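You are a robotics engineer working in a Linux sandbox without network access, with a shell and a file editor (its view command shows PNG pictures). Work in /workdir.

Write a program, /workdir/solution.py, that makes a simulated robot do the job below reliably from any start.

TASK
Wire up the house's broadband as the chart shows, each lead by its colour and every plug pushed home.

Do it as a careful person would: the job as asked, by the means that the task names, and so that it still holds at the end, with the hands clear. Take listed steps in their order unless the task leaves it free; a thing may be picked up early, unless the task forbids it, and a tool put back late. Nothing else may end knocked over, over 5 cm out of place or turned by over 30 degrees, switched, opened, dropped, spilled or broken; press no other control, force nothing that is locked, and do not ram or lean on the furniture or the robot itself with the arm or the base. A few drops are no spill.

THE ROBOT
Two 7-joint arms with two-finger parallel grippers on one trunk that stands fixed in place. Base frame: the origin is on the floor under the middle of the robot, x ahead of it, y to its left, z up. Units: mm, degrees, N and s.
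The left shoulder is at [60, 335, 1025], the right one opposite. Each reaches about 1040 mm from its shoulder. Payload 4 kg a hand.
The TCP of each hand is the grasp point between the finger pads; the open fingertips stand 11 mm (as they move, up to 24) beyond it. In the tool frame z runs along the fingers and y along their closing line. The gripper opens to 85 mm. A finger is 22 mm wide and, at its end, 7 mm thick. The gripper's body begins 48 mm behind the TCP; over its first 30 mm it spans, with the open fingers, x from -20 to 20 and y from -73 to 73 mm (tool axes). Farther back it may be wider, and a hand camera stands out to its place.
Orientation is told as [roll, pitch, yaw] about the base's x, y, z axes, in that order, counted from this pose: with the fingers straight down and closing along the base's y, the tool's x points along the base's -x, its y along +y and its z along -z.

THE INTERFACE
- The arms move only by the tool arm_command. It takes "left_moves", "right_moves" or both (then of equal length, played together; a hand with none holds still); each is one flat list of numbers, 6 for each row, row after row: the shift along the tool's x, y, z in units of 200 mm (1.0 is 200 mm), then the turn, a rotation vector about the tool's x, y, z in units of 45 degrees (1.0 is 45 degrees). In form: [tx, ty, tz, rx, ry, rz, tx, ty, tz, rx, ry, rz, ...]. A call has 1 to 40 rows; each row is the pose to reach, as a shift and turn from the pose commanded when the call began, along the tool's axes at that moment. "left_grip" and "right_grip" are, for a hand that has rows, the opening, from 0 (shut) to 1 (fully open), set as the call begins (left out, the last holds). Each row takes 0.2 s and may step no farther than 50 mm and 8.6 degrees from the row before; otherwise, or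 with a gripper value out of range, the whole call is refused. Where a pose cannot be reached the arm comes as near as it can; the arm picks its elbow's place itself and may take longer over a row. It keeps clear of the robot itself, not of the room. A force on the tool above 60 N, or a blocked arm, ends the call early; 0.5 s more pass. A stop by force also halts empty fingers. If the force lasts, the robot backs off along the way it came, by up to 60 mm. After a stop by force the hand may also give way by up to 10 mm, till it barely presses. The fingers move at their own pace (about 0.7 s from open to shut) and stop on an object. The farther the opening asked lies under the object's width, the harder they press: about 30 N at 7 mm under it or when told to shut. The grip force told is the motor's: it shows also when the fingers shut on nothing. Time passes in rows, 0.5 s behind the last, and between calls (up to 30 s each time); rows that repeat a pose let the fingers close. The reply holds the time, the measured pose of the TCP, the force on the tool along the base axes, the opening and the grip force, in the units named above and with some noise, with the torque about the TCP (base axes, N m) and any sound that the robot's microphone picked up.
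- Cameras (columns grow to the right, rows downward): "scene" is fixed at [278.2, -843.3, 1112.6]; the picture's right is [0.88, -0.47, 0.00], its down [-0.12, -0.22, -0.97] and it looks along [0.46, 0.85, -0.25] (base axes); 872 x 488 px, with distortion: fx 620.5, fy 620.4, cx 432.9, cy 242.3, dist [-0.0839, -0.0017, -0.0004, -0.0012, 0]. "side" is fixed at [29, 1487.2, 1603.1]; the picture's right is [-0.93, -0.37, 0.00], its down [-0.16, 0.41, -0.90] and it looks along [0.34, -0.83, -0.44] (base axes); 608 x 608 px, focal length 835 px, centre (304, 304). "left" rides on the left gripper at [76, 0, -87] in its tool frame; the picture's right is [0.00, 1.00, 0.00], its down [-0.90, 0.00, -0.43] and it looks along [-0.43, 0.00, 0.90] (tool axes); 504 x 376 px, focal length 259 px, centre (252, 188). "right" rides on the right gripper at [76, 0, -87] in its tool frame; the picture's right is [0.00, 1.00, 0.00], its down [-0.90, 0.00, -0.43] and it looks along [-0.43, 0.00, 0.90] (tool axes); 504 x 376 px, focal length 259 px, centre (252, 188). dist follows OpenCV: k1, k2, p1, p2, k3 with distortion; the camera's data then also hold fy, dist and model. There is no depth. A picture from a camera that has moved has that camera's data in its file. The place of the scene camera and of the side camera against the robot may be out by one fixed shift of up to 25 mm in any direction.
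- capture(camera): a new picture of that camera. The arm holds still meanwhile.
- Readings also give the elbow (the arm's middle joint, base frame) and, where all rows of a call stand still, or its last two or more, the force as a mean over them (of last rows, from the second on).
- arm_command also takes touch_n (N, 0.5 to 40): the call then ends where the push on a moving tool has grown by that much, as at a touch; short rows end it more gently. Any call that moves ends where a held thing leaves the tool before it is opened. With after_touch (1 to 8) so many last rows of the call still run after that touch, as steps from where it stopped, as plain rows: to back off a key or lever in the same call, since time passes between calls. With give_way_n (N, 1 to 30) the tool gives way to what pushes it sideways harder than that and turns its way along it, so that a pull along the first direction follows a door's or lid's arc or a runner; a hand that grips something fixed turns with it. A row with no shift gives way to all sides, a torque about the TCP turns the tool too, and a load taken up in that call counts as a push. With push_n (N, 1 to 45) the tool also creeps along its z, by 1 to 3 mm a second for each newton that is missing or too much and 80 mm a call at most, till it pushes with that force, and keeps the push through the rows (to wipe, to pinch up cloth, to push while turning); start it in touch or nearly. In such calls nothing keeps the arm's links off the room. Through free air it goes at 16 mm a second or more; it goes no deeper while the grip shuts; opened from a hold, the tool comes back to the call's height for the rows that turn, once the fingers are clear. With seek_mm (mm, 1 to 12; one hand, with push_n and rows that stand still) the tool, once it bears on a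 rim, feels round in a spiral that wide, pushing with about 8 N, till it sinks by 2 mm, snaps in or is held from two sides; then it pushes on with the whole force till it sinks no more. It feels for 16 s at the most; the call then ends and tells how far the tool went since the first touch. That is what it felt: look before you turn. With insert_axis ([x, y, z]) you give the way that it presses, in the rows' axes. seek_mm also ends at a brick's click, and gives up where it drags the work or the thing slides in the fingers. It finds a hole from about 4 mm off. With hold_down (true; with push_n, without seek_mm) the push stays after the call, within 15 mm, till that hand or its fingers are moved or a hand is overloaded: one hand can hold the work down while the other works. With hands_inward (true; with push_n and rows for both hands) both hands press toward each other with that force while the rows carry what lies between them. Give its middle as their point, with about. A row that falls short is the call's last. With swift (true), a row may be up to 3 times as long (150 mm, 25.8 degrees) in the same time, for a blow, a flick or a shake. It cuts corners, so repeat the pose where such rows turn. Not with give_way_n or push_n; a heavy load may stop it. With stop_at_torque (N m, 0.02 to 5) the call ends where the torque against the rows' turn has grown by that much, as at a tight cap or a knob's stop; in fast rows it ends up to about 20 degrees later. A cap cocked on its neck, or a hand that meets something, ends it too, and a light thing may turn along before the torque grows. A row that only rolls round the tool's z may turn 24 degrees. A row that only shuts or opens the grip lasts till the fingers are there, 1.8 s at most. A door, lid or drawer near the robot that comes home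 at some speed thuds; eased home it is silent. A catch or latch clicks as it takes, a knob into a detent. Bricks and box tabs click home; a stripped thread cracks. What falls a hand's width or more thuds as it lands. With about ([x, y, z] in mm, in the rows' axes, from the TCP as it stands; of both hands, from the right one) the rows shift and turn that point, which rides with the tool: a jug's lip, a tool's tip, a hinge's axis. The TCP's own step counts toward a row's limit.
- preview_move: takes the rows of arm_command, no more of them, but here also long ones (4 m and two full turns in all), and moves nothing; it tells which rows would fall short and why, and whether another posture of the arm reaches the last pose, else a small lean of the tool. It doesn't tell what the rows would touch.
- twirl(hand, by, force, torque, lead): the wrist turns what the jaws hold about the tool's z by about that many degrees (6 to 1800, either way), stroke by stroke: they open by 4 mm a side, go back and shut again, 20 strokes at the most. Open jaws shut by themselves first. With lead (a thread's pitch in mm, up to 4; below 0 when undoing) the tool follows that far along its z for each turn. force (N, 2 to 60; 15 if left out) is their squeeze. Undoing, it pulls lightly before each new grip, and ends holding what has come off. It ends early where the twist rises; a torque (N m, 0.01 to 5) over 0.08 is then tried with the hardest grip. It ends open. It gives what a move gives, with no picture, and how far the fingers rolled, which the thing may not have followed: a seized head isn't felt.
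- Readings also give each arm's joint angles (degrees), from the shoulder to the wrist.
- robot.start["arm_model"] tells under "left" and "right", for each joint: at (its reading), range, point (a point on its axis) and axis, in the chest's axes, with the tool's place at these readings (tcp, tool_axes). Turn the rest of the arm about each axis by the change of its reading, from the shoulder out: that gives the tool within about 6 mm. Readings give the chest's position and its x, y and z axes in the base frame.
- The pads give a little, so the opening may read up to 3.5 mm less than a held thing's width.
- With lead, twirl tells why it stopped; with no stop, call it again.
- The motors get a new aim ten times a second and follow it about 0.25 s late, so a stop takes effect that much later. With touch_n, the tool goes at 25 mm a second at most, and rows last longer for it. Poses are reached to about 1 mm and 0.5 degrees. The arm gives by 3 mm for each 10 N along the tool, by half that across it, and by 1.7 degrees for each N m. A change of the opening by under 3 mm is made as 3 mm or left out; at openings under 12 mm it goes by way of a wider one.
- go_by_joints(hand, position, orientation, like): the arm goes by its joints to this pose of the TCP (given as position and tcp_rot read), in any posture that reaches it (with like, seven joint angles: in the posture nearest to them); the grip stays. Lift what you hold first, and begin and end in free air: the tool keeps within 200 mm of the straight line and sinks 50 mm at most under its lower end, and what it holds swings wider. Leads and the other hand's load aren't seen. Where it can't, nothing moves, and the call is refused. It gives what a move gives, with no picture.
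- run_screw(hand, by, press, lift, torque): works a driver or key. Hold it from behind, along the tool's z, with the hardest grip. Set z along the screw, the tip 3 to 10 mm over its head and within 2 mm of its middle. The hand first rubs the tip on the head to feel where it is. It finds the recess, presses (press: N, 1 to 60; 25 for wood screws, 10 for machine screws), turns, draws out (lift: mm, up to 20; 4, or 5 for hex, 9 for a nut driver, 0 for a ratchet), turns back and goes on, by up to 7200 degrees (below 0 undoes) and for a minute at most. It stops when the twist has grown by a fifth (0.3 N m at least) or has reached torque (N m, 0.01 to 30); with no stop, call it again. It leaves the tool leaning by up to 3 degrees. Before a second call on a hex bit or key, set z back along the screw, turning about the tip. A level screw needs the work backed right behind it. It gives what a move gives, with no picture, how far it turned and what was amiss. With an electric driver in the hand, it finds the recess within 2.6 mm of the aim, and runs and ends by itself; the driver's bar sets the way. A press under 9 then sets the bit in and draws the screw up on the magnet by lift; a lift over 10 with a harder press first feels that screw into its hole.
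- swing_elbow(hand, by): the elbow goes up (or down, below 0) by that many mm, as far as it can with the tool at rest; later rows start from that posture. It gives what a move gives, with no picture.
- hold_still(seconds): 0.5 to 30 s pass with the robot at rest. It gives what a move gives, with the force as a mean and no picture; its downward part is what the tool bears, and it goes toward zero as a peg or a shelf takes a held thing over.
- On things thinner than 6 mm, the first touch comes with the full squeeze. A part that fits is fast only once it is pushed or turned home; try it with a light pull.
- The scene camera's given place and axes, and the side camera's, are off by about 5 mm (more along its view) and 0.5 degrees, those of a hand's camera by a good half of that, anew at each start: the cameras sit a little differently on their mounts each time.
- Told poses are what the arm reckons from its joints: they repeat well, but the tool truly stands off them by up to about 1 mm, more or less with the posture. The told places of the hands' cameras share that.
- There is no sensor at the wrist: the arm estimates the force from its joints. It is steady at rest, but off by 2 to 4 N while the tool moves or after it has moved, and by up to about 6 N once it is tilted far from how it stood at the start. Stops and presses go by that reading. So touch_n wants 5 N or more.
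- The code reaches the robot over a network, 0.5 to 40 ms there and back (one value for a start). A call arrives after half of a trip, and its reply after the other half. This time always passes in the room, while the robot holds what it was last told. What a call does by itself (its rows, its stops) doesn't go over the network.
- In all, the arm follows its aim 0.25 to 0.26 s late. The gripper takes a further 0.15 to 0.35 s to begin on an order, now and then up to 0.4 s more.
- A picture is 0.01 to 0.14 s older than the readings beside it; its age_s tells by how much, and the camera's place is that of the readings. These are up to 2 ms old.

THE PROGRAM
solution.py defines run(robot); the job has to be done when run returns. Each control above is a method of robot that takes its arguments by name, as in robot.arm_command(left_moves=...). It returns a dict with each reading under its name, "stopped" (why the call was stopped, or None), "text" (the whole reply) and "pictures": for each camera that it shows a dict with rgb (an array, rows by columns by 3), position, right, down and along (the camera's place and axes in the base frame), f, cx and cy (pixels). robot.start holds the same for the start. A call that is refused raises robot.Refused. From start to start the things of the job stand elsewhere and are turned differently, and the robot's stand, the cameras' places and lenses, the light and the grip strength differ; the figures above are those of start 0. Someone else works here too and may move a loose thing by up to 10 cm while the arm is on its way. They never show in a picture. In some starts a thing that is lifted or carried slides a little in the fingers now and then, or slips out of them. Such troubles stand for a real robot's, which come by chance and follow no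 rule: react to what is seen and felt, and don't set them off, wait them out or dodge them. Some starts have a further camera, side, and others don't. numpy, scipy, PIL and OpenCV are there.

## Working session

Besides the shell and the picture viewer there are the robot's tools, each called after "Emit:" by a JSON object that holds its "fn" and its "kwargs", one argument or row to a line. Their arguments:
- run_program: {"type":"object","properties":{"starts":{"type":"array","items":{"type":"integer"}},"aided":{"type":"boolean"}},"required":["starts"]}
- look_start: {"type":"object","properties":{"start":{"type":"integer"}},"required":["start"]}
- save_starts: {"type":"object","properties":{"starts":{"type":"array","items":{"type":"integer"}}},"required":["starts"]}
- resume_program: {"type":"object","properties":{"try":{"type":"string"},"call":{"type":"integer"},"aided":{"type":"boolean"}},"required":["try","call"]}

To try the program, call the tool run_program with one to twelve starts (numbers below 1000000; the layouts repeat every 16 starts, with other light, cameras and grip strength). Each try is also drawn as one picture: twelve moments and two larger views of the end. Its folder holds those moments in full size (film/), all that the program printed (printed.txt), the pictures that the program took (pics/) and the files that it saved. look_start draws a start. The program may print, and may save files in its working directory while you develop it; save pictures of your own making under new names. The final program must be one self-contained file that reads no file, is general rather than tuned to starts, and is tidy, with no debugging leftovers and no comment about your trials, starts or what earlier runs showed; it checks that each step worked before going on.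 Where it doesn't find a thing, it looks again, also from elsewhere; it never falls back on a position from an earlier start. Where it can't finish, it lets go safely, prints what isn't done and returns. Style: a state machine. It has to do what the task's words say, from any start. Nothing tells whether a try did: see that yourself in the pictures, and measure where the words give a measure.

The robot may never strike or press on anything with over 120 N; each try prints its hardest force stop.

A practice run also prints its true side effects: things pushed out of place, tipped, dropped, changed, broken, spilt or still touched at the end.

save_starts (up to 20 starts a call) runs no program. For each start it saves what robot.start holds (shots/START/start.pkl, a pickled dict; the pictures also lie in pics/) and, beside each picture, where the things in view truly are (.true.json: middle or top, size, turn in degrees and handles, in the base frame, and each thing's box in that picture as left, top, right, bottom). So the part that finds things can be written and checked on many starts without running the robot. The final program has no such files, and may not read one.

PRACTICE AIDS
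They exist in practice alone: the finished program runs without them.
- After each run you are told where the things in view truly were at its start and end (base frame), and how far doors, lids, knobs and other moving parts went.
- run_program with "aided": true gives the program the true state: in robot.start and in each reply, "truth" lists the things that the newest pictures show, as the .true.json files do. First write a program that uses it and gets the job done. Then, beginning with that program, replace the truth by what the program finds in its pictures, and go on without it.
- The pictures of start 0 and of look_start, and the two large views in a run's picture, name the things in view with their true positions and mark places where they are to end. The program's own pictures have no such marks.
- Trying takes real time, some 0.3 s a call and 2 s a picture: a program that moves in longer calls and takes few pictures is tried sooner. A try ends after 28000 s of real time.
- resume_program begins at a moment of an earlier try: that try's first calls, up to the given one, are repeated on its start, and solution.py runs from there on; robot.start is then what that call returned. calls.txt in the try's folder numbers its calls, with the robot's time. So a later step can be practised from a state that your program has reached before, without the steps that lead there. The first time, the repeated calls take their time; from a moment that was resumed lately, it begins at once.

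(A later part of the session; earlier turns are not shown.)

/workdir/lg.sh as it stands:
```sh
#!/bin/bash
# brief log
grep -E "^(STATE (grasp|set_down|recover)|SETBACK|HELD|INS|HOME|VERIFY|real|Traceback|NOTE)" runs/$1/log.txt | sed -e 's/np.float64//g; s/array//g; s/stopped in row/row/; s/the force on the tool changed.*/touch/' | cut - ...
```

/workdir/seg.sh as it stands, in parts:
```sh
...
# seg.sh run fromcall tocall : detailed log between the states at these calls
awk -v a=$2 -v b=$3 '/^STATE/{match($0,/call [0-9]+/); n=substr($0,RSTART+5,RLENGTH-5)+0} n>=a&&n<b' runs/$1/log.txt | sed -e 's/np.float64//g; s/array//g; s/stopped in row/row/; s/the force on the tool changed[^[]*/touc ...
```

Emit:
{"fn": "run_program", "kwargs": {
  "starts": [16,17,19,20,21,22,23,25,26,28,29,30],
  "aided": true
}}

```text
start 16: the program ran to its end; ended at 388 s after 284 calls; force stops 0; side effects: none; picture: runs/009_start16/film.png
truly, at the start (base frame, mm): yellow lead middle [571.0, 457.0, 760.0]; yellow plug middle [680.0, 505.0, 748.0], turned -157.0 degrees; yellow plug middle [694.0, 447.0, 749.0], turned -5.0 degrees; black lead middle [643.0, 387.0, 743.0]; black plug middle [765.0, 380.0, 746.0], turned -106.0 degrees; black plug middle [747.0, 325.0, 746.0], turned -107.0 degrees; blue lead middle [729.0, -376.0, 743.0]; blue plug middle [853.0, -372.0, 746.0], turned -102.0 degrees; blue plug middle [841.0, -429.0, 746.0], turned -102.0 degrees; green lead middle [513.0, -255.0, 742.0]; green plug middle [633.0, -226.0, 746.0], turned -90.0 degrees; green plug middle [633.0, -284.0, 746.0], turned -90.0 degrees
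truly, at the end (base frame, mm): yellow lead middle [558.0, 124.0, 764.0]; yellow plug middle [666.0, 225.0, 788.0], turned -90.0 degrees; yellow plug middle [666.0, 23.0, 788.0], turned -91.0 degrees; black lead middle [548.0, 108.0, 763.0]; black plug middle [665.0, 145.0, 788.0], turned -90.0 degrees; black plug middle [663.0, 73.0, 787.0], turned -90.0 degrees; blue lead middle [557.0, -125.0, 767.0]; blue plug middle [666.0, -27.0, 788.0], turned -90.0 degrees; blue plug middle [666.0, -224.0, 788.0], turned -90.0 degrees; green lead middle [550.0, -114.0, 761.0]; green plug middle [666.0, -77.0, 788.0], turned -90.0 degrees; green plug middle [666.0, -152.0, 788.0], turned -90.0 degrees
green: LAN 2 to DOWNSTAIRS
blue: LAN 1 to UPSTAIRS
yellow: LINE to WAN
black: POWER 12 V to ROUTER 12 V
inspect (black): there is no room to take the plug
all plugs are home

start 17: the program ran to its end; ended at 498 s after 362 calls; force stops 0; side effects: none; picture: runs/009_start17/film.png
truly, at the start (base frame, mm): yellow lead middle [566.0, 484.0, 743.0]; yellow plug middle [687.0, 458.0, 746.0], turned -115.0 degrees; yellow plug middle [662.0, 406.0, 746.0], turned -115.0 degrees; black lead middle [677.0, 444.0, 749.0]; black plug middle [798.0, 447.0, 746.0], turned -103.0 degrees; black plug middle [785.0, 391.0, 746.0], turned -103.0 degrees; blue lead middle [733.0, -483.0, 743.0]; blue plug middle [821.0, -395.0, 746.0], turned -59.0 degrees; blue plug middle [851.0, -445.0, 746.0], turned -59.0 degrees; green lead middle [681.0, -355.0, 743.0]; green plug middle [779.0, -279.0, 746.0], turned -66.0 degrees; green plug middle [803.0, -333.0, 746.0], turned -66.0 degrees
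truly, at the end (base frame, mm): yellow lead middle [557.0, 172.0, 770.0]; yellow plug middle [667.0, 276.0, 788.0], turned -90.0 degrees; yellow plug middle [666.0, 73.0, 788.0], turned -90.0 degrees; black lead middle [550.0, 156.0, 762.0]; black plug middle [664.0, 195.0, 787.0], turned -92.0 degrees; black plug middle [665.0, 123.0, 788.0], turned -90.0 degrees; blue lead middle [556.0, -75.0, 770.0]; blue plug middle [666.0, 23.0, 788.0], turned -89.0 degrees; blue plug middle [666.0, -174.0, 787.0], turned -90.0 degrees; green lead middle [550.0, -65.0, 761.0]; green plug middle [666.0, -27.0, 788.0], turned -90.0 degrees; green plug middle [666.0, -102.0, 788.0], turned -90.0 degrees
green: LAN 2 to DOWNSTAIRS
blue: LAN 1 to UPSTAIRS
yellow: LINE to WAN
black: POWER 12 V to ROUTER 12 V
grasp (yellow): the left hand stopped 5 mm off its aim
grasp (yellow): the left hand stopped 8 mm off its aim
insert (blue): the plug doesn't snap home
all plugs are home

start 19: the program ran to its end; ended at 560 s after 401 calls; force stops 0; side effects: none; picture: runs/009_start19/film.png
truly, at the start (base frame, mm): yellow lead middle [747.0, 454.0, 743.0]; yellow plug middle [871.0, 442.0, 746.0], turned -109.0 degrees; yellow plug middle [852.0, 387.0, 746.0], turned -109.0 degrees; black lead middle [629.0, 364.0, 743.0]; black plug middle [751.0, 374.0, 746.0], turned -99.0 degrees; black plug middle [742.0, 317.0, 746.0], turned -99.0 degrees; blue lead middle [733.0, -404.0, 743.0]; blue plug middle [847.0, -345.0, 746.0], turned -99.0 degrees; blue plug middle [838.0, -402.0, 746.0], turned -99.0 degrees; green lead middle [566.0, -364.0, 743.0]; green plug middle [685.0, -329.0, 746.0], turned -87.0 degrees; green plug middle [688.0, -387.0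, 746.0], turned -87.0 degrees
truly, at the end (base frame, mm): yellow lead middle [558.0, 124.0, 766.0]; yellow plug middle [667.0, 226.0, 788.0], turned -90.0 degrees; yellow plug middle [666.0, 23.0, 787.0], turned -90.0 degrees; black lead middle [549.0, 106.0, 759.0]; black plug middle [664.0, 145.0, 787.0], turned -91.0 degrees; black plug middle [664.0, 73.0, 787.0], turned -90.0 degrees; blue lead middle [561.0, -141.0, 767.0]; blue plug middle [666.0, -27.0, 788.0], turned -90.0 degrees; blue plug middle [666.0, -224.0, 788.0], turned -90.0 degrees; green lead middle [552.0, -105.0, 758.0]; green plug middle [666.0, -77.0, 788.0], turned -90.0 degrees; green plug middle [666.0, -152.0, 787.0], turned -92.0 degrees
green: LAN 2 to DOWNSTAIRS
blue: LAN 1 to UPSTAIRS
yellow: LINE to WAN
black: POWER 12 V to ROUTER 12 V
grasp (blue): the right hand stopped 9 mm off its aim
grasp (blue): the right hand stopped 17 mm off its aim
grasp (blue): the right hand stopped 13 mm off its aim
grasp (blue): the right hand stopped 8 mm off its aim
grasp (blue): the right hand stopped 12 mm off its aim
plan (blue): neither hand has room to take a plug
grasp (blue): the right hand stopped 9 mm off its aim
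grasp (blue): the right hand stopped 16 mm off its aim
grasp (blue): the right hand stopped 13 mm off its aim
grasp (blue): the right hand stopped 7 mm off its aim
grasp (blue): the fingers shut to 2.0 mm, which isn't the plug's width
all plugs are home

start 20: the program ran to its end; ended at 343 s after 255 calls; force stops 0; side effects: none; picture: runs/009_start20/film.png
truly, at the start (base frame, mm): yellow lead middle [558.0, 453.0, 743.0]; yellow plug middle [674.0, 500.0, 746.0], turned -81.0 degrees; yellow plug middle [682.0, 443.0, 746.0], turned -81.0 degrees; black lead middle [643.0, 383.0, 743.0]; black plug middle [765.0, 387.0, 746.0], turned -102.0 degrees; black plug middle [753.0, 330.0, 746.0], turned -102.0 degrees; blue lead middle [711.0, -472.0, 743.0]; blue plug middle [824.0, -419.0, 746.0], turned -79.0 degrees; blue plug middle [835.0, -476.0, 746.0], turned -79.0 degrees; green lead middle [772.0, -344.0, 743.0]; green plug middle [879.0, -281.0, 746.0], turned -73.0 degrees; green plug middle [896.0, -336.0, 746.0], turned -73.0 degrees
truly, at the end (base frame, mm): yellow lead middle [558.0, 126.0, 765.0]; yellow plug middle [666.0, 225.0, 788.0], turned -90.0 degrees; yellow plug middle [666.0, 24.0, 788.0], turned -92.0 degrees; black lead middle [549.0, 107.0, 763.0]; black plug middle [665.0, 145.0, 787.0], turned -91.0 degrees; black plug middle [664.0, 73.0, 788.0], turned -90.0 degrees; blue lead middle [558.0, -126.0, 764.0]; blue plug middle [666.0, -27.0, 788.0], turned -89.0 degrees; blue plug middle [666.0, -224.0, 788.0], turned -91.0 degrees; green lead middle [549.0, -114.0, 764.0]; green plug middle [666.0, -77.0, 788.0], turned -90.0 degrees; green plug middle [666.0, -152.0, 788.0], turned -90.0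 degrees
green: LAN 2 to DOWNSTAIRS
blue: LAN 1 to UPSTAIRS
yellow: LINE to WAN
black: POWER 12 V to ROUTER 12 V
all plugs are home

start 21: the program ran to its end; ended at 584 s after 401 calls; force stops 0; side effects: none; picture: runs/009_start21/film.png
truly, at the start (base frame, mm): yellow lead middle [750.0, 396.0, 743.0]; yellow plug middle [831.0, 490.0, 746.0], turned -54.0 degrees; yellow plug middle [865.0, 443.0, 746.0], turned -54.0 degrees; black lead middle [609.0, 375.0, 744.0]; black plug middle [731.0, 381.0, 747.0], turned -101.0 degrees; black plug middle [721.0, 325.0, 746.0], turned -101.0 degrees; blue lead middle [739.0, -490.0, 743.0]; blue plug middle [859.0, -458.0, 746.0], turned -88.0 degrees; blue plug middle [861.0, -516.0, 746.0], turned -88.0 degrees; green lead middle [586.0, -364.0, 743.0]; green plug middle [699.0, -312.0, 746.0], turned -79.0 degrees; green plug middle [710.0, -369.0, 746.0], turned -79.0 degrees
truly, at the end (base frame, mm): yellow lead middle [558.0, 123.0, 767.0]; yellow plug middle [667.0, 225.0, 788.0], turned -90.0 degrees; yellow plug middle [666.0, 23.0, 787.0], turned -90.0 degrees; black lead middle [550.0, 107.0, 760.0]; black plug middle [665.0, 145.0, 788.0], turned -90.0 degrees; black plug middle [665.0, 73.0, 788.0], turned -90.0 degrees; blue lead middle [572.0, -126.0, 775.0]; blue plug middle [666.0, -224.0, 787.0], turned -90.0 degrees; blue plug middle [666.0, -27.0, 788.0], turned -89.0 degrees; green lead middle [550.0, -115.0, 760.0]; green plug middle [666.0, -77.0, 788.0], turned -90.0 degrees; green plug middle [666.0, -152.0, 788.0], turned -90.0 degrees
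green: LAN 2 to DOWNSTAIRS
blue: LAN 1 to UPSTAIRS
yellow: LINE to WAN
black: POWER 12 V to ROUTER 12 V
carry (black): the plug has slid in the fingers
carry (blue): the plug has slid in the fingers
grasp (blue): the fingers shut to 20.0 mm, which isn't the plug's width
grasp (blue): the fingers shut to 20.0 mm, which isn't the plug's width
grasp (blue): the fingers shut to 20.0 mm, which isn't the plug's width
grasp (blue): the fingers shut to 20.5 mm, which isn't the plug's width
grasp (blue): the fingers shut to 20.5 mm, which isn't the plug's width
grasp (blue): the fingers shut to 20.5 mm, which isn't the plug's width
all plugs are home

start 22: the program ran to its end; ended at 429 s after 293 calls; force stops 0; side effects: none; picture: runs/009_start22/film.png
truly, at the start (base frame, mm): yellow lead middle [795.0, 222.0, 783.0]; yellow plug middle [864.0, 309.0, 746.0], turned -56.0 degrees; yellow plug middle [897.0, 261.0, 746.0], turned -56.0 degrees; black lead middle [570.0, 372.0, 743.0]; black plug middle [683.0, 325.0, 746.0], turned -126.0 degrees; black plug middle [649.0, 279.0, 746.0], turned -126.0 degrees; blue lead middle [755.0, -445.0, 743.0]; blue plug middle [863.0, -384.0, 746.0], turned -74.0 degrees; blue plug middle [878.0, -440.0, 746.0], turned -74.0 degrees; green lead middle [611.0, -416.0, 744.0]; green plug middle [730.0, -379.0, 746.0], turned -86.0 degrees; green plug middle [733.0, -437.0, 747.0], turned -87.0 degrees
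truly, at the end (base frame, mm): yellow lead middle [795.0, 222.0, 783.0]; yellow plug middle [864.0, 309.0, 746.0], turned -56.0 degrees; yellow plug middle [897.0, 261.0, 746.0], turned -56.0 degrees; black lead middle [550.0, 57.0, 761.0]; black plug middle [665.0, 95.0, 788.0], turned -90.0 degrees; black plug middle [665.0, 23.0, 788.0], turned -90.0 degrees; blue lead middle [557.0, -175.0, 767.0]; blue plug middle [666.0, -77.0, 788.0], turned -90.0 degrees; blue plug middle [666.0, -274.0, 788.0], turned -90.0 degrees; green lead middle [549.0, -164.0, 761.0]; green plug middle [666.0, -127.0, 788.0], turned -90.0 degrees; green plug middle [666.0, -202.0, 788.0], turned -90.0 degrees
green: LAN 2 to DOWNSTAIRS
blue: LAN 1 to UPSTAIRS
yellow: LINE to WAN
black: POWER 12 V to ROUTER 12 V
inspect (yellow): there is no room to take the plug
plan (yellow): neither hand has room to take a plug
inspect (yellow): there is no room to take the plug
plan (yellow): neither hand has room to take a plug
inspect (yellow): there is no room to take the plug
plan (yellow): neither hand has room to take a plug
inspect (yellow): there is no room to take the plug
plan (yellow): neither hand has room to take a plug
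inspect (yellow): there is no room to take the plug
plan (yellow): neither hand has room to take a plug
plan (yellow): neither hand has room to take a plug
inspect (yellow): there is no room to take the plug
plan (yellow): neither hand has room to take a plug
inspect (yellow): there is no room to take the plug
not done: the yellow plug isn't home in LINE
not done: the yellow plug isn't home in WAN

start 23: the program ran to its end; ended at 570 s after 388 calls; force stops 0; side effects: none; picture: runs/009_start23/film.png
truly, at the start (base frame, mm): yellow lead middle [760.0, 317.0, 743.0]; yellow plug middle [857.0, 382.0, 746.0], turned -58.0 degrees; yellow plug middle [888.0, 333.0, 746.0], turned -58.0 degrees; black lead middle [522.0, 306.0, 742.0]; black plug middle [626.0, 370.0, 746.0], turned -73.0 degrees; black plug middle [643.0, 315.0, 746.0], turned -73.0 degrees; blue lead middle [761.0, -404.0, 743.0]; blue plug middle [841.0, -304.0, 746.0], turned -62.0 degrees; blue plug middle [868.0, -356.0, 746.0], turned -62.0 degrees; green lead middle [567.0, -382.0, 743.0]; green plug middle [685.0, -343.0, 746.0], turned -85.0 degrees; green plug middle [690.0, -401.0, 746.0], turned -85.0 degrees
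truly, at the end (base frame, mm): yellow lead middle [557.0, 89.0, 766.0]; yellow plug middle [666.0, 23.0, 788.0], turned -91.0 degrees; yellow plug middle [609.0, 222.0, 754.0], turned -31.0 degrees; black lead middle [549.0, 107.0, 762.0]; black plug middle [665.0, 145.0, 788.0], turned -90.0 degrees; black plug middle [665.0, 73.0, 788.0], turned -90.0 degrees; blue lead middle [558.0, -133.0, 767.0]; blue plug middle [666.0, -27.0, 788.0], turned -90.0 degrees; blue plug middle [666.0, -224.0, 788.0], turned -90.0 degrees; green lead middle [550.0, -114.0, 761.0]; green plug middle [666.0, -77.0, 788.0], turned -90.0 degrees; green plug middle [666.0, -152.0, 788.0], turned -90.0 degrees
green: LAN 2 to DOWNSTAIRS
blue: LAN 1 to UPSTAIRS
yellow: LINE to WAN
black: POWER 12 V to ROUTER 12 V
carry (yellow): the plug has slid in the fingers
grasp (yellow): the fingers shut to 20.3 mm, which isn't the plug's width
grasp (yellow): the fingers shut to 20.3 mm, which isn't the plug's width
grasp (yellow): the fingers shut to 20.3 mm, which isn't the plug's width
grasp (yellow): the fingers shut to 19.2 mm, which isn't the plug's width
grasp (yellow): the fingers shut to 18.9 mm, which isn't the plug's width
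grasp (yellow): the fingers shut to 18.9 mm, which isn't the plug's width
grasp (yellow): the fingers shut to 19.2 mm, which isn't the plug's width
grasp (yellow): the fingers shut to 19.2 mm, which isn't the plug's width
not done: the yellow plug isn't home in LINE

start 25: the program ran to its end; ended at 601 s after 416 calls; force stops 0; side effects: none; picture: runs/009_start25/film.png
truly, at the start (base frame, mm): yellow lead middle [566.0, 513.0, 744.0]; yellow plug middle [691.0, 517.0, 746.0], turned -101.0 degrees; yellow plug middle [679.0, 473.0, 747.0], turned -92.0 degrees; black lead middle [635.0, 422.0, 746.0]; black plug middle [747.0, 372.0, 746.0], turned -125.0 degrees; black plug middle [714.0, 330.0, 746.0], turned -127.0 degrees; blue lead middle [568.0, -463.0, 743.0]; blue plug middle [692.0, -450.0, 746.0], turned -98.0 degrees; blue plug middle [684.0, -507.0, 746.0], turned -98.0 degrees; green lead middle [680.0, -381.0, 743.0]; green plug middle [802.0, -359.0, 746.0], turned -94.0 degrees; green plug middle [799.0, -417.0, 746.0], turned -94.0 degrees
truly, at the end (base frame, mm): yellow lead middle [558.0, 124.0, 764.0]; yellow plug middle [666.0, 225.0, 788.0], turned -89.0 degrees; yellow plug middle [666.0, 23.0, 788.0], turned -91.0 degrees; black lead middle [575.0, 224.0, 750.0]; black plug middle [663.0, 296.0, 747.0], turned 136.0 degrees; black plug middle [678.0, 285.0, 747.0], turned 118.0 degrees; blue lead middle [557.0, -125.0, 764.0]; blue plug middle [666.0, -27.0, 788.0], turned -90.0 degrees; blue plug middle [666.0, -223.0, 787.0], turned -92.0 degrees; green lead middle [549.0, -114.0, 764.0]; green plug middle [666.0, -77.0, 787.0], turned -90.0 degrees; green plug middle [666.0, -152.0, 788.0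], turned -90.0 degrees
green: LAN 2 to DOWNSTAIRS
blue: LAN 1 to UPSTAIRS
yellow: LINE to WAN
black: POWER 12 V to ROUTER 12 V
grasp (black): the fingers shut to 0.0 mm, which isn't the plug's width
inspect (black): the two views of the plug don't agree
inspect (black): the two views of the plug don't agree
grasp (black): the left hand stopped 7 mm off its aim
grasp (black): the left hand stopped 16 mm off its aim
inspect (black): the two views of the plug don't agree
grasp (black): the fingers shut to 0.0 mm, which isn't the plug's width
plan (black): neither hand has room to take a plug
inspect (black): the two views of the plug don't agree
grasp (black): the fingers shut to 0.0 mm, which isn't the plug's width
inspect (black): the two views of the plug don't agree
plan (black): neither hand has room to take a plug
plan (black): neither hand has room to take a plug
grasp (black): the left hand stopped 16 mm off its aim
grasp (green): the right hand stopped 11 mm off its aim
grasp (green): the right hand stopped 3 mm off its aim
not done: the black plug isn't home in POWER 12 V
not done: the black plug isn't home in ROUTER 12 V

start 26: the program ran to its end; ended at 415 s after 308 calls; force stops 0; side effects: none; picture: runs/009_start26/film.png
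truly, at the start (base frame, mm): yellow lead middle [555.0, 425.0, 743.0]; yellow plug middle [630.0, 524.0, 746.0], turned -51.0 degrees; yellow plug middle [667.0, 479.0, 746.0], turned -51.0 degrees; black lead middle [668.0, 365.0, 743.0]; black plug middle [779.0, 417.0, 746.0], turned -79.0 degrees; black plug middle [790.0, 360.0, 746.0], turned -79.0 degrees; blue lead middle [517.0, -319.0, 742.0]; blue plug middle [640.0, -302.0, 746.0], turned -96.0 degrees; blue plug middle [634.0, -360.0, 746.0], turned -96.0 degrees; green lead middle [756.0, -251.0, 753.0]; green plug middle [882.0, -250.0, 746.0], turned -114.0 degrees; green plug middle [858.0, -303.0, 746.0], turned -114.0 degrees
truly, at the end (base frame, mm): yellow lead middle [558.0, 174.0, 765.0]; yellow plug middle [667.0, 275.0, 788.0], turned -90.0 degrees; yellow plug middle [666.0, 73.0, 788.0], turned -91.0 degrees; black lead middle [549.0, 157.0, 764.0]; black plug middle [665.0, 195.0, 788.0], turned -90.0 degrees; black plug middle [665.0, 123.0, 787.0], turned -90.0 degrees; blue lead middle [557.0, -76.0, 764.0]; blue plug middle [666.0, 23.0, 788.0], turned -89.0 degrees; blue plug middle [666.0, -174.0, 788.0], turned -90.0 degrees; green lead middle [550.0, -81.0, 775.0]; green plug middle [666.0, -27.0, 788.0], turned -90.0 degrees; green plug middle [666.0, -102.0, 788.0], turned -90.0 degrees
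green: LAN 2 to DOWNSTAIRS
blue: LAN 1 to UPSTAIRS
yellow: LINE to WAN
black: POWER 12 V to ROUTER 12 V
insert (yellow): the plug doesn't snap home
all plugs are home

start 28: the program ran to its end; ended at 342 s after 254 calls; force stops 0; side effects: none; picture: runs/009_start28/film.png
truly, at the start (base frame, mm): yellow lead middle [653.0, 454.0, 743.0]; yellow plug middle [774.0, 480.0, 746.0], turned -91.0 degrees; yellow plug middle [773.0, 422.0, 746.0], turned -91.0 degrees; black lead middle [538.0, 318.0, 743.0]; black plug middle [649.0, 268.0, 746.0], turned -128.0 degrees; black plug middle [614.0, 223.0, 746.0], turned -128.0 degrees; blue lead middle [798.0, -453.0, 743.0]; blue plug middle [879.0, -360.0, 746.0], turned -55.0 degrees; blue plug middle [913.0, -407.0, 746.0], turned -55.0 degrees; green lead middle [586.0, -329.0, 743.0]; green plug middle [705.0, -365.0, 746.0], turned -121.0 degrees; green plug middle [675.0, -415.0, 746.0], turned -121.0 degrees
truly, at the end (base frame, mm): yellow lead middle [558.0, 73.0, 767.0]; yellow plug middle [666.0, 176.0, 788.0], turned -90.0 degrees; yellow plug middle [666.0, -27.0, 788.0], turned -90.0 degrees; black lead middle [549.0, 58.0, 761.0]; black plug middle [665.0, 95.0, 788.0], turned -90.0 degrees; black plug middle [663.0, 23.0, 788.0], turned -90.0 degrees; blue lead middle [557.0, -176.0, 767.0]; blue plug middle [666.0, -77.0, 788.0], turned -89.0 degrees; blue plug middle [666.0, -274.0, 788.0], turned -90.0 degrees; green lead middle [550.0, -163.0, 761.0]; green plug middle [666.0, -127.0, 788.0], turned -90.0 degrees; green plug middle [666.0, -202.0, 787.0], turned -90.0 degrees
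green: LAN 2 to DOWNSTAIRS
blue: LAN 1 to UPSTAIRS
yellow: LINE to WAN
black: POWER 12 V to ROUTER 12 V
all plugs are home

start 29: the program ran to its end; ended at 417 s after 294 calls; force stops 0; side effects: none; picture: runs/009_start29/film.png
truly, at the start (base frame, mm): yellow lead middle [748.0, 602.0, 743.0]; yellow plug middle [865.0, 561.0, 746.0], turned -123.0 degrees; yellow plug middle [834.0, 512.0, 746.0], turned -123.0 degrees; black lead middle [621.0, 381.0, 743.0]; black plug middle [734.0, 428.0, 746.0], turned -81.0 degrees; black plug middle [743.0, 370.0, 746.0], turned -81.0 degrees; blue lead middle [650.0, -414.0, 743.0]; blue plug middle [774.0, -424.0, 746.0], turned -108.0 degrees; blue plug middle [755.0, -479.0, 746.0], turned -108.0 degrees; green lead middle [734.0, -257.0, 743.0]; green plug middle [862.0, -258.0, 746.0], turned -123.0 degrees; green plug middle [831.0, -307.0, 746.0], turned -123.0 degrees
truly, at the end (base frame, mm): yellow lead middle [557.0, 173.0, 766.0]; yellow plug middle [666.0, 275.0, 788.0], turned -89.0 degrees; yellow plug middle [666.0, 73.0, 787.0], turned -91.0 degrees; black lead middle [550.0, 153.0, 760.0]; black plug middle [664.0, 195.0, 788.0], turned -90.0 degrees; black plug middle [664.0, 123.0, 787.0], turned -90.0 degrees; blue lead middle [557.0, -76.0, 764.0]; blue plug middle [666.0, 23.0, 788.0], turned -89.0 degrees; blue plug middle [666.0, -174.0, 787.0], turned -90.0 degrees; green lead middle [557.0, -98.0, 766.0]; green plug middle [666.0, -27.0, 788.0], turned -90.0 degrees; green plug middle [666.0, -102.0, 788.0], turned -90.0 degrees
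green: LAN 2 to DOWNSTAIRS
blue: LAN 1 to UPSTAIRS
yellow: LINE to WAN
black: POWER 12 V to ROUTER 12 V
carry (green): the right hand stopped 7 mm off its aim
all plugs are home

start 30: the program ran to its end; ended at 316 s after 233 calls; force stops 0; side effects: none; picture: runs/009_start30/film.png
truly, at the start (base frame, mm): yellow lead middle [776.0, 426.0, 743.0]; yellow plug middle [872.0, 487.0, 746.0], turned -56.0 degrees; yellow plug middle [905.0, 439.0, 746.0], turned -56.0 degrees; black lead middle [604.0, 293.0, 743.0]; black plug middle [683.0, 386.0, 747.0], turned -54.0 degrees; black plug middle [717.0, 339.0, 746.0], turned -54.0 degrees; blue lead middle [767.0, -542.0, 743.0]; blue plug middle [845.0, -445.0, 746.0], turned -52.0 degrees; blue plug middle [880.0, -491.0, 746.0], turned -52.0 degrees; green lead middle [542.0, -343.0, 743.0]; green plug middle [664.0, -316.0, 746.0], turned -91.0 degrees; green plug middle [662.0, -374.0, 746.0], turned -91.0 degrees
truly, at the end (base frame, mm): yellow lead middle [559.0, 134.0, 767.0]; yellow plug middle [666.0, 225.0, 788.0], turned -90.0 degrees; yellow plug middle [666.0, 23.0, 788.0], turned -90.0 degrees; black lead middle [549.0, 105.0, 761.0]; black plug middle [665.0, 145.0, 788.0], turned -90.0 degrees; black plug middle [663.0, 73.0, 788.0], turned -90.0 degrees; blue lead middle [557.0, -126.0, 767.0]; blue plug middle [666.0, -27.0, 788.0], turned -90.0 degrees; blue plug middle [666.0, -224.0, 788.0], turned -90.0 degrees; green lead middle [550.0, -115.0, 761.0]; green plug middle [666.0, -77.0, 787.0], turned -90.0 degrees; green plug middle [666.0, -152.0, 788.0], turned -90.0 degrees
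green: LAN 2 to DOWNSTAIRS
blue: LAN 1 to UPSTAIRS
yellow: LINE to WAN
black: POWER 12 V to ROUTER 12 V
all plugs are home
```

```bash
cd /workdir; cp -r src src_009; for s in 22 23 25; do echo == $s; ./lg.sh 009_start$s 110 | grep -v "^INS.* 0 0 short\|VERIFY\|^STATE recover" | head -70; done
```

```text
== 22
STATE grasp (call 37) black s2 [650.8 277.9 744.8] y-36 p-0 r0 hold0 hp-16   t66
HELD black [-0.9  0.6 -0.6] -0.7 0.96
HOME black short -0.7 [6.3 0.9 0.3]
STATE grasp (call 59) black s1 [626.1 221.3 744.8] y38 p0 r-0 hold0 hp-16   t96
HELD black [-0.4 -0.2 -0.3] -0.5 0.97
HOME black short -1.1 [ 9.2  1.1 -0.4]
SETBACK there is no room to take the plug
SETBACK neither hand has room to take a plug
SETBACK there is no room to take the plug
SETBACK neither hand has room to take a plug
SETBACK there is no room to take the plug
SETBACK neither hand has room to take a plug
SETBACK there is no room to take the plug
SETBACK neither hand has room to take a plug
SETBACK there is no room to take the plug
SETBACK neither hand has room to take a plug
SETBACK neither hand has room to take a plug
SETBACK there is no room to take the plug
SETBACK neither hand has room to take a plug
SETBACK there is no room to take the plug
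STATE grasp (call 195) green s5 [ 730.8 -378.9  746.1] y4 p0 r0 hold0 hp-16   t303
HELD green [0.4 0.1 0.3] 0.3 0.93
HOME green short 0.6 [ 4.7 -0.3  0.1]
STATE grasp (call 216) green s6 [ 693.5 -432.9  746.1] y-53 p-0 r0 hold2 hp-10   t331
HELD green [-0.2  0.  -0.1] 3.1 0.88
HOME green short -0.1 [10.2  0.3  0.4]
STATE grasp (call 240) blue s4 [ 862.8 -383.6  746.1] y13 p-0 r-0 hold0 hp-22   t362
HELD blue [ 0.4 -0.4  0.3] 0.4 0.95
HOME blue short -0.9 [ 9.7  0.  -0.2]
STATE grasp (call 264) blue s7 [ 595.1 -312.1  746.1] y-52 p0 r-0 hold0 hp-16   t394
HELD blue [0.7 0.7 0.5] 1.0 0.9
HOME blue short -0.3 [ 4.3 -0.2 -1. ]
real 1256.174329996109
== 23
STATE grasp (call 37) black s2 [644.3 315.3 746.2] y17 p-0 r0 hold0 hp-16   t68
HELD black [-0.   0.8 -0. ] -0.4 0.97
HOME black short -1.5 [ 8.5  1.2 -0.5]
STATE grasp (call 60) black s1 [595.8 295.6 746.2] y49 p0 r-0 hold0 hp-16   t96
HELD black [0.2 0.5 0.1] -0.3 0.97
HOME black short -1.8 [ 8.1  1.1 -0.4]
STATE grasp (call 83) yellow s3 [855.2 381.2 746.2] y32 p-0 r-0 hold0 hp-22  move t123
STATE set_down (call 86)  t127
STATE grasp (call 98) yellow s3 [663.8 354.2 746.2] y-4 p-0 r-0 hold0 hp-16   t146
HELD yellow [-2.5  0.7 -1.7] -4.0 0.96
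SETBACK the plug has slid in the fingers
STATE set_down (call 103)  t155
STATE grasp (call 115) yellow s3 [622.2 254.4 746.2] y-8 p-0 r-0 hold0 hp-16   t175
HELD yellow [-0.4  0.9 -0.3] -0.6 0.96
HOME yellow short -0.5 [ 9.7  0.7 -0.4]
STATE grasp (call 138) yellow s0 [567.2 189.6 754.1] y91 p21 r-32 hold0 hp-16   t203
SETBACK the fingers shut to 20.3 mm, which isn't the plug's width
STATE grasp (call 151) yellow s0 [566.7 189.9 754.3] y91 p20 r-32 hold1 hp-16   t222
SETBACK the fingers shut to 20.3 mm, which isn't the plug's width
STATE grasp (call 164) yellow s0 [566.8 189.5 754.6] y91 p20 r42 hold2 hp-10   t242
SETBACK the fingers shut to 20.3 mm, which isn't the plug's width
STATE grasp (call 177) yellow s0 [567.  190.6 754.2] y91 p20 r43 hold3 hp-10   t262
STATE set_down (call 180)  t266
STATE grasp (call 192) yellow s0 [615.5 188.  755.6] y53 p25 r-19 hold2 hp-10   t289
SETBACK the fingers shut to 19.2 mm, which isn't the plug's width
STATE grasp (call 205) yellow s0 [615.  187.8 755.6] y53 p25 r-17 hold0 hp-16   t310
SETBACK the fingers shut to 18.9 mm, which isn't the plug's width
STATE grasp (call 218) yellow s0 [613.9 188.2 755.5] y54 p24 r-17 hold1 hp-16   t332
SETBACK the fingers shut to 18.9 mm, which isn't the plug's width
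STATE grasp (call 231) yellow s0 [613.6 187.7 755.8] y54 p25 r-16 hold3 hp-10   t351
STATE set_down (call 234)  t355
STATE grasp (call 246) yellow s0 [622.9 196.3 755. ] y42 p23 r-21 hold3 hp-10   t374
STATE set_down (call 249)  t379
STATE grasp (call 261) yellow s0 [607.6 220.1 754.8] y54 p20 r-17 hold0 hp-16   t400
SETBACK the fingers shut to 19.2 mm, which isn't the plug's width
STATE grasp (call 274) yellow s0 [607.7 220.7 753.8] y54 p19 r-16 hold1 hp-16   t420
SETBACK the fingers shut to 19.2 mm, which isn't the plug's width
STATE grasp (call 288) green s5 [ 683.5 -343.3  746.9] y5 p-0 r-0 hold0 hp-16   t441
HELD green [ 0.3 -0.5  0.2] -0.3 0.92
HOME green short -0.9 [ 6.5 -0.8 -0.2]
STATE grasp (call 310) green s6 [ 603.2 -275.5  746.9] y-43 p-0 r0 hold0 hp-16   t470
HELD green [ 0.5 -0.1  0.4] 0.7 0.86
HOME green short -0.9 [ 6.1 -0.2 -0.2]
STATE grasp (call 333) blue s4 [ 838.2 -305.1  746.9] y28 p-0 r-0 hold0 hp-32   t498
HELD blue [ 0.1 -0.6  0.1] 0.4 0.93
HOME blue short 1.7 [ 9.  -0.7 -0.5]
STATE grasp (call 355) blue s7 [ 607.9 -229.   746.9] y-49 p-0 r0 hold0 hp-16   t529
HELD blue [ 0.9 -0.2  0.6] -0.1 0.87
HOME blue short -1.7 [ 5.4  0.2 -0.7]
real 1552.0152215957642
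== 25
STATE grasp (call 37) yellow s3 [678.6 474.4 746.4] y-2 p4 r3 hold0 hp-16   t69
HELD yellow [0.4 0.9 0.3] 0.4 0.97
HOME yellow short -0.9 [7.  1.  0.5]
STATE grasp (call 61) yellow s0 [629.1 345.9 745.8] y63 p4 r7 hold2 hp-10   t99
HELD yellow [1.5 0.9 1.1] -2.1 0.96
HOME yellow short -2.9 [7.5 0.7 0. ]
STATE grasp (call 90) black s2 [648.5 275.8 755.6] y-157 p27 r-56 hold2 hp-10 back move t136
SETBACK the fingers shut to 0.0 mm, which isn't the plug's width
SETBACK the two views of the plug don't agree
SETBACK the two views of the plug don't agree
STATE grasp (call 135) black s2 [655.6 277.7 753.4] y29 p-29 r-43 hold0 hp-28  move t203
SETBACK the left hand stopped 7 mm off its aim
STATE grasp (call 151) black s2 [660.  292.3 747.3] y57 p-9 r-0 hold3 hp-28  move t228
SETBACK the left hand stopped 16 mm off its aim
SETBACK the two views of the plug don't agree
STATE grasp (call 181) black s2 [651.9 277.1 759.5] y30 p-31 r-40 hold1 hp-16  move t277
SETBACK the fingers shut to 0.0 mm, which isn't the plug's width
SETBACK neither hand has room to take a plug
SETBACK the two views of the plug don't agree
STATE grasp (call 222) black s2 [651.6 277.5 759.7] y31 p-31 r-10 hold2 hp-16  move t336
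SETBACK the fingers shut to 0.0 mm, which isn't the plug's width
SETBACK the two views of the plug don't agree
SETBACK neither hand has room to take a plug
SETBACK neither hand has room to take a plug
STATE grasp (call 273) black s2 [660.3 292.8 747. ] y56 p-8 r2 hold3 hp-28  move t416
SETBACK the left hand stopped 16 mm off its aim
STATE grasp (call 286) blue s4 [ 690.3 -449.8  746.3] y-8 p-0 r-0 hold0 hp-16   t437
HELD blue [0.2 0.2 0.1] 0.1 0.97
HOME blue short -0.7 [ 6.8 -0.5 -1.5]
STATE grasp (call 310) blue s7 [ 543.7 -198.9  746.3] y-56 p-0 r0 hold0 hp-16   t469
HELD blue [0.7 0.5 0.5] -1.6 0.91
HOME blue short -1.6 [ 9.5 -0.3  0.1]
STATE grasp (call 336) green s5 [ 800.9 -358.9  746.3] y-4 p-0 r-0 hold0 hp-16   t498
HELD green [ 0.6 -0.1  0.5] -1.4 0.93
HOME green short -0.5 [ 7.1 -0.7  0.2]
STATE grasp (call 360) green s6 [ 650.  -290.2  746.3] y-39 p-0 r0 hold0 hp-28   t529
SETBACK the right hand stopped 11 mm off its aim
STATE grasp (call 372) green s6 [ 650.  -290.3  746.3] y-39 p-0 r-0 hold1 hp-28   t545
SETBACK the right hand stopped 3 mm off its aim
STATE grasp (call 384) green s6 [ 649.8 -289.8  746.3] y-39 p0 r-0 hold2 hp-22   t562
HELD green [0.  0.6 0. ] 1.2 0.85
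HOME green short -0.1 [4.3 0.4 0. ]
real 1513.0644052028656
```

```bash
cd /workdir && cat runs/009_*/log.txt | grep -E "^INS" | sed 's/np.float64//g' | awk '{print $2,$3,$4,$6}' | sort | awk '{k=$1" "$2" "$3; a[k]=a[k]" "$4} END{for(k in a) print k":"a[k]}' | sort; echo; cat runs/009_*/log.txt | grep -E "^HOME" | awk '{printf "%s:%s ", substr($2,1,3),$4}'; echo; grep -H HELD runs/009_*/log.txt | sed 's/runs.009_start//; s/.log.txt:HELD//' | python3 -c "
import sys,re
for l in sys.stdin:
    v=list(map(float,re.findall(r'-?\d+\.\d*',l)))
    if abs(v[0])>.8 or abs(v[2])>.8 or abs(v[3])>2.5 or v[4]<.85: print(l.strip())
"; grep real runs/009_*/log.txt
```

```text
black 0 0: 4.3 5.0 5.0 5.1 5.2 5.3 5.4 5.6 5.8 5.9 6.0 6.3 6.7 6.7 6.8 6.8 6.8 7.0 7.0 7.1 7.5 8.3
black 0 2: 5.3 5.7
blue 0 -2: 9.5
blue 0 0: 10.7 11.7 5.8 6.2 6.4 6.6 6.7 6.7 6.8 6.9 6.9 7.0 7.1 7.2 7.3 7.4 7.4 7.5 7.6 7.7 7.7 7.8 7.9 8.0 8.5
blue 0 2: 10.6 7.4
green 0 -2: 8.9
green 0 0: 10.8 6.0 6.0 6.2 6.2 6.3 6.5 6.5 6.6 6.6 6.8 6.9 6.9 6.9 7.0 7.5 7.7 8.0 8.1 8.2 8.2 8.4 8.4 8.6
green 0 2: 11.1
yellow 0 -2: 7.4
yellow 0 0: 10.2 5.3 5.6 5.7 5.9 6.2 6.4 6.6 6.9 7.2 7.2 7.4 7.5 7.8 8.0 8.1 8.2 8.3 8.3 8.5 8.9 9.0
yellow 0 2: 10.2

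yel:-0.2 yel:-1.4 bla:1.0 bla:-1.7 gre:-0.9 gre:-1.1 blu:-1.3 blu:-1.7 bla:-1.4 bla:-2.1 yel:-1.6 yel:-0.5 gre:0.5 gre:-1.3 blu:-0.8 blu:-1.1 bla:-0.6 bla:-1.8 yel:-0.5 yel:-1.1 gre:-0.1 gre:-6.5 blu:-1.2 blu:-2.2 yel:0.5 yel:0.4 bla:-0.4 bla:-2.0 blu:0.5 blu:-1.7 gre:-1.2 gre:-1.2 bla:0.5 bla:-1.1 yel:-1.7 yel:-1.4 gre:0.2 gre:-2.0 blu:-1.4 blu:-0.4 bla:-0.7 bla:-1.1 gre:0.6 gre:-0.1 blu:-0.9 blu:-0.3 bla:-1.5 bla:-1.8 yel:-0.5 gre:-0.9 gre:-0.9 blu:1.7 blu:-1.7 yel:-0.9 yel:-2.9 blu:-0.7 blu:-1.6 gre:-0.5 gre:-0.1 yel:-0.8 yel:-0.6 bla:-0.8 bla:-0.8 blu:-0.1 blu:-0.6 gre:-0.3 gre:-1.0 bla:0.5 bla:-0.6 yel:-0.6 yel:-1.0 gre:-1.0 gre:-0.9 blu:-0.1 blu:-0.9 bla:-0.2 bla:0.2 yel:2.4 yel:-0.3 blu:0.0 blu:-1.2 gre:0.1 gre:-0.9 bla:1.0 bla:-1.5 yel:1.0 yel:-0.1 gre:-1.0 gre:-2.8 blu:-0.7 blu:-2.0 
16 yellow [ 1.2 -0.3  0.9] 0.4 0.93
16 green [0.8 0.  0.6] 1.1 0.84
16 blue [ 0.6 -0.3  0.4] 0.4 0.84
17 blue [ 1.3 -0.9  1. ] -5.9 0.91
19 green [ 0.2 -0.4  0.1] -5.0 0.89
20 yellow [-0.7  0.6 -0.5] 5.3 0.9
21 black [-1.4  1.  -0.9] -2.6 0.96
21 black [-2.3  0.7 -1.5] -1.0 0.97
21 black [0.4 1.1 0.3] -3.2 0.95
21 yellow [0.4 1.3 0.4] -3.2 0.96
21 green [ 0.9 -0.7  0.6] 1.0 0.86
21 blue [-0.2 -0.9 -0.1] -7.3 0.92
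21 blue [ 1.3 -0.3  0.9] 3.1 0.83
22 black [-0.9  0.6 -0.6] -0.7 0.96
22 green [-0.2  0.  -0.1] 3.1 0.88
23 yellow [-2.5  0.7 -1.7] -4.0 0.96
23 blue [ 0.9 -0.2  0.6] -0.1 0.87
25 yellow [1.5 0.9 1.1] -2.1 0.96
26 yellow [0.  0.2 0. ] -3.8 0.96
26 blue [ 0.9 -0.6  0.7] 1.4 0.89
28 green [1.  0.7 0.7] -1.6 0.85
30 green [ 0.9 -0.3  0.7] 2.1 0.82
runs/009_start16/log.txt:real 1266.409633398056
runs/009_start17/log.txt:real 1466.5847578048706
runs/009_start19/log.txt:real 1555.7354073524475
runs/009_start20/log.txt:real 1213.3280620574951
runs/009_start21/log.txt:real 1651.226943731308
runs/009_start22/log.txt:real 1256.174329996109
runs/009_start23/log.txt:real 1552.0152215957642
runs/009_start25/log.txt:real 1513.0644052028656
runs/009_start26/log.txt:real 1356.979147195816
runs/009_start28/log.txt:real 1176.7496056556702
runs/009_start29/log.txt:real 1374.4820263385773
runs/009_start30/log.txt:real 1113.7515087127686
```

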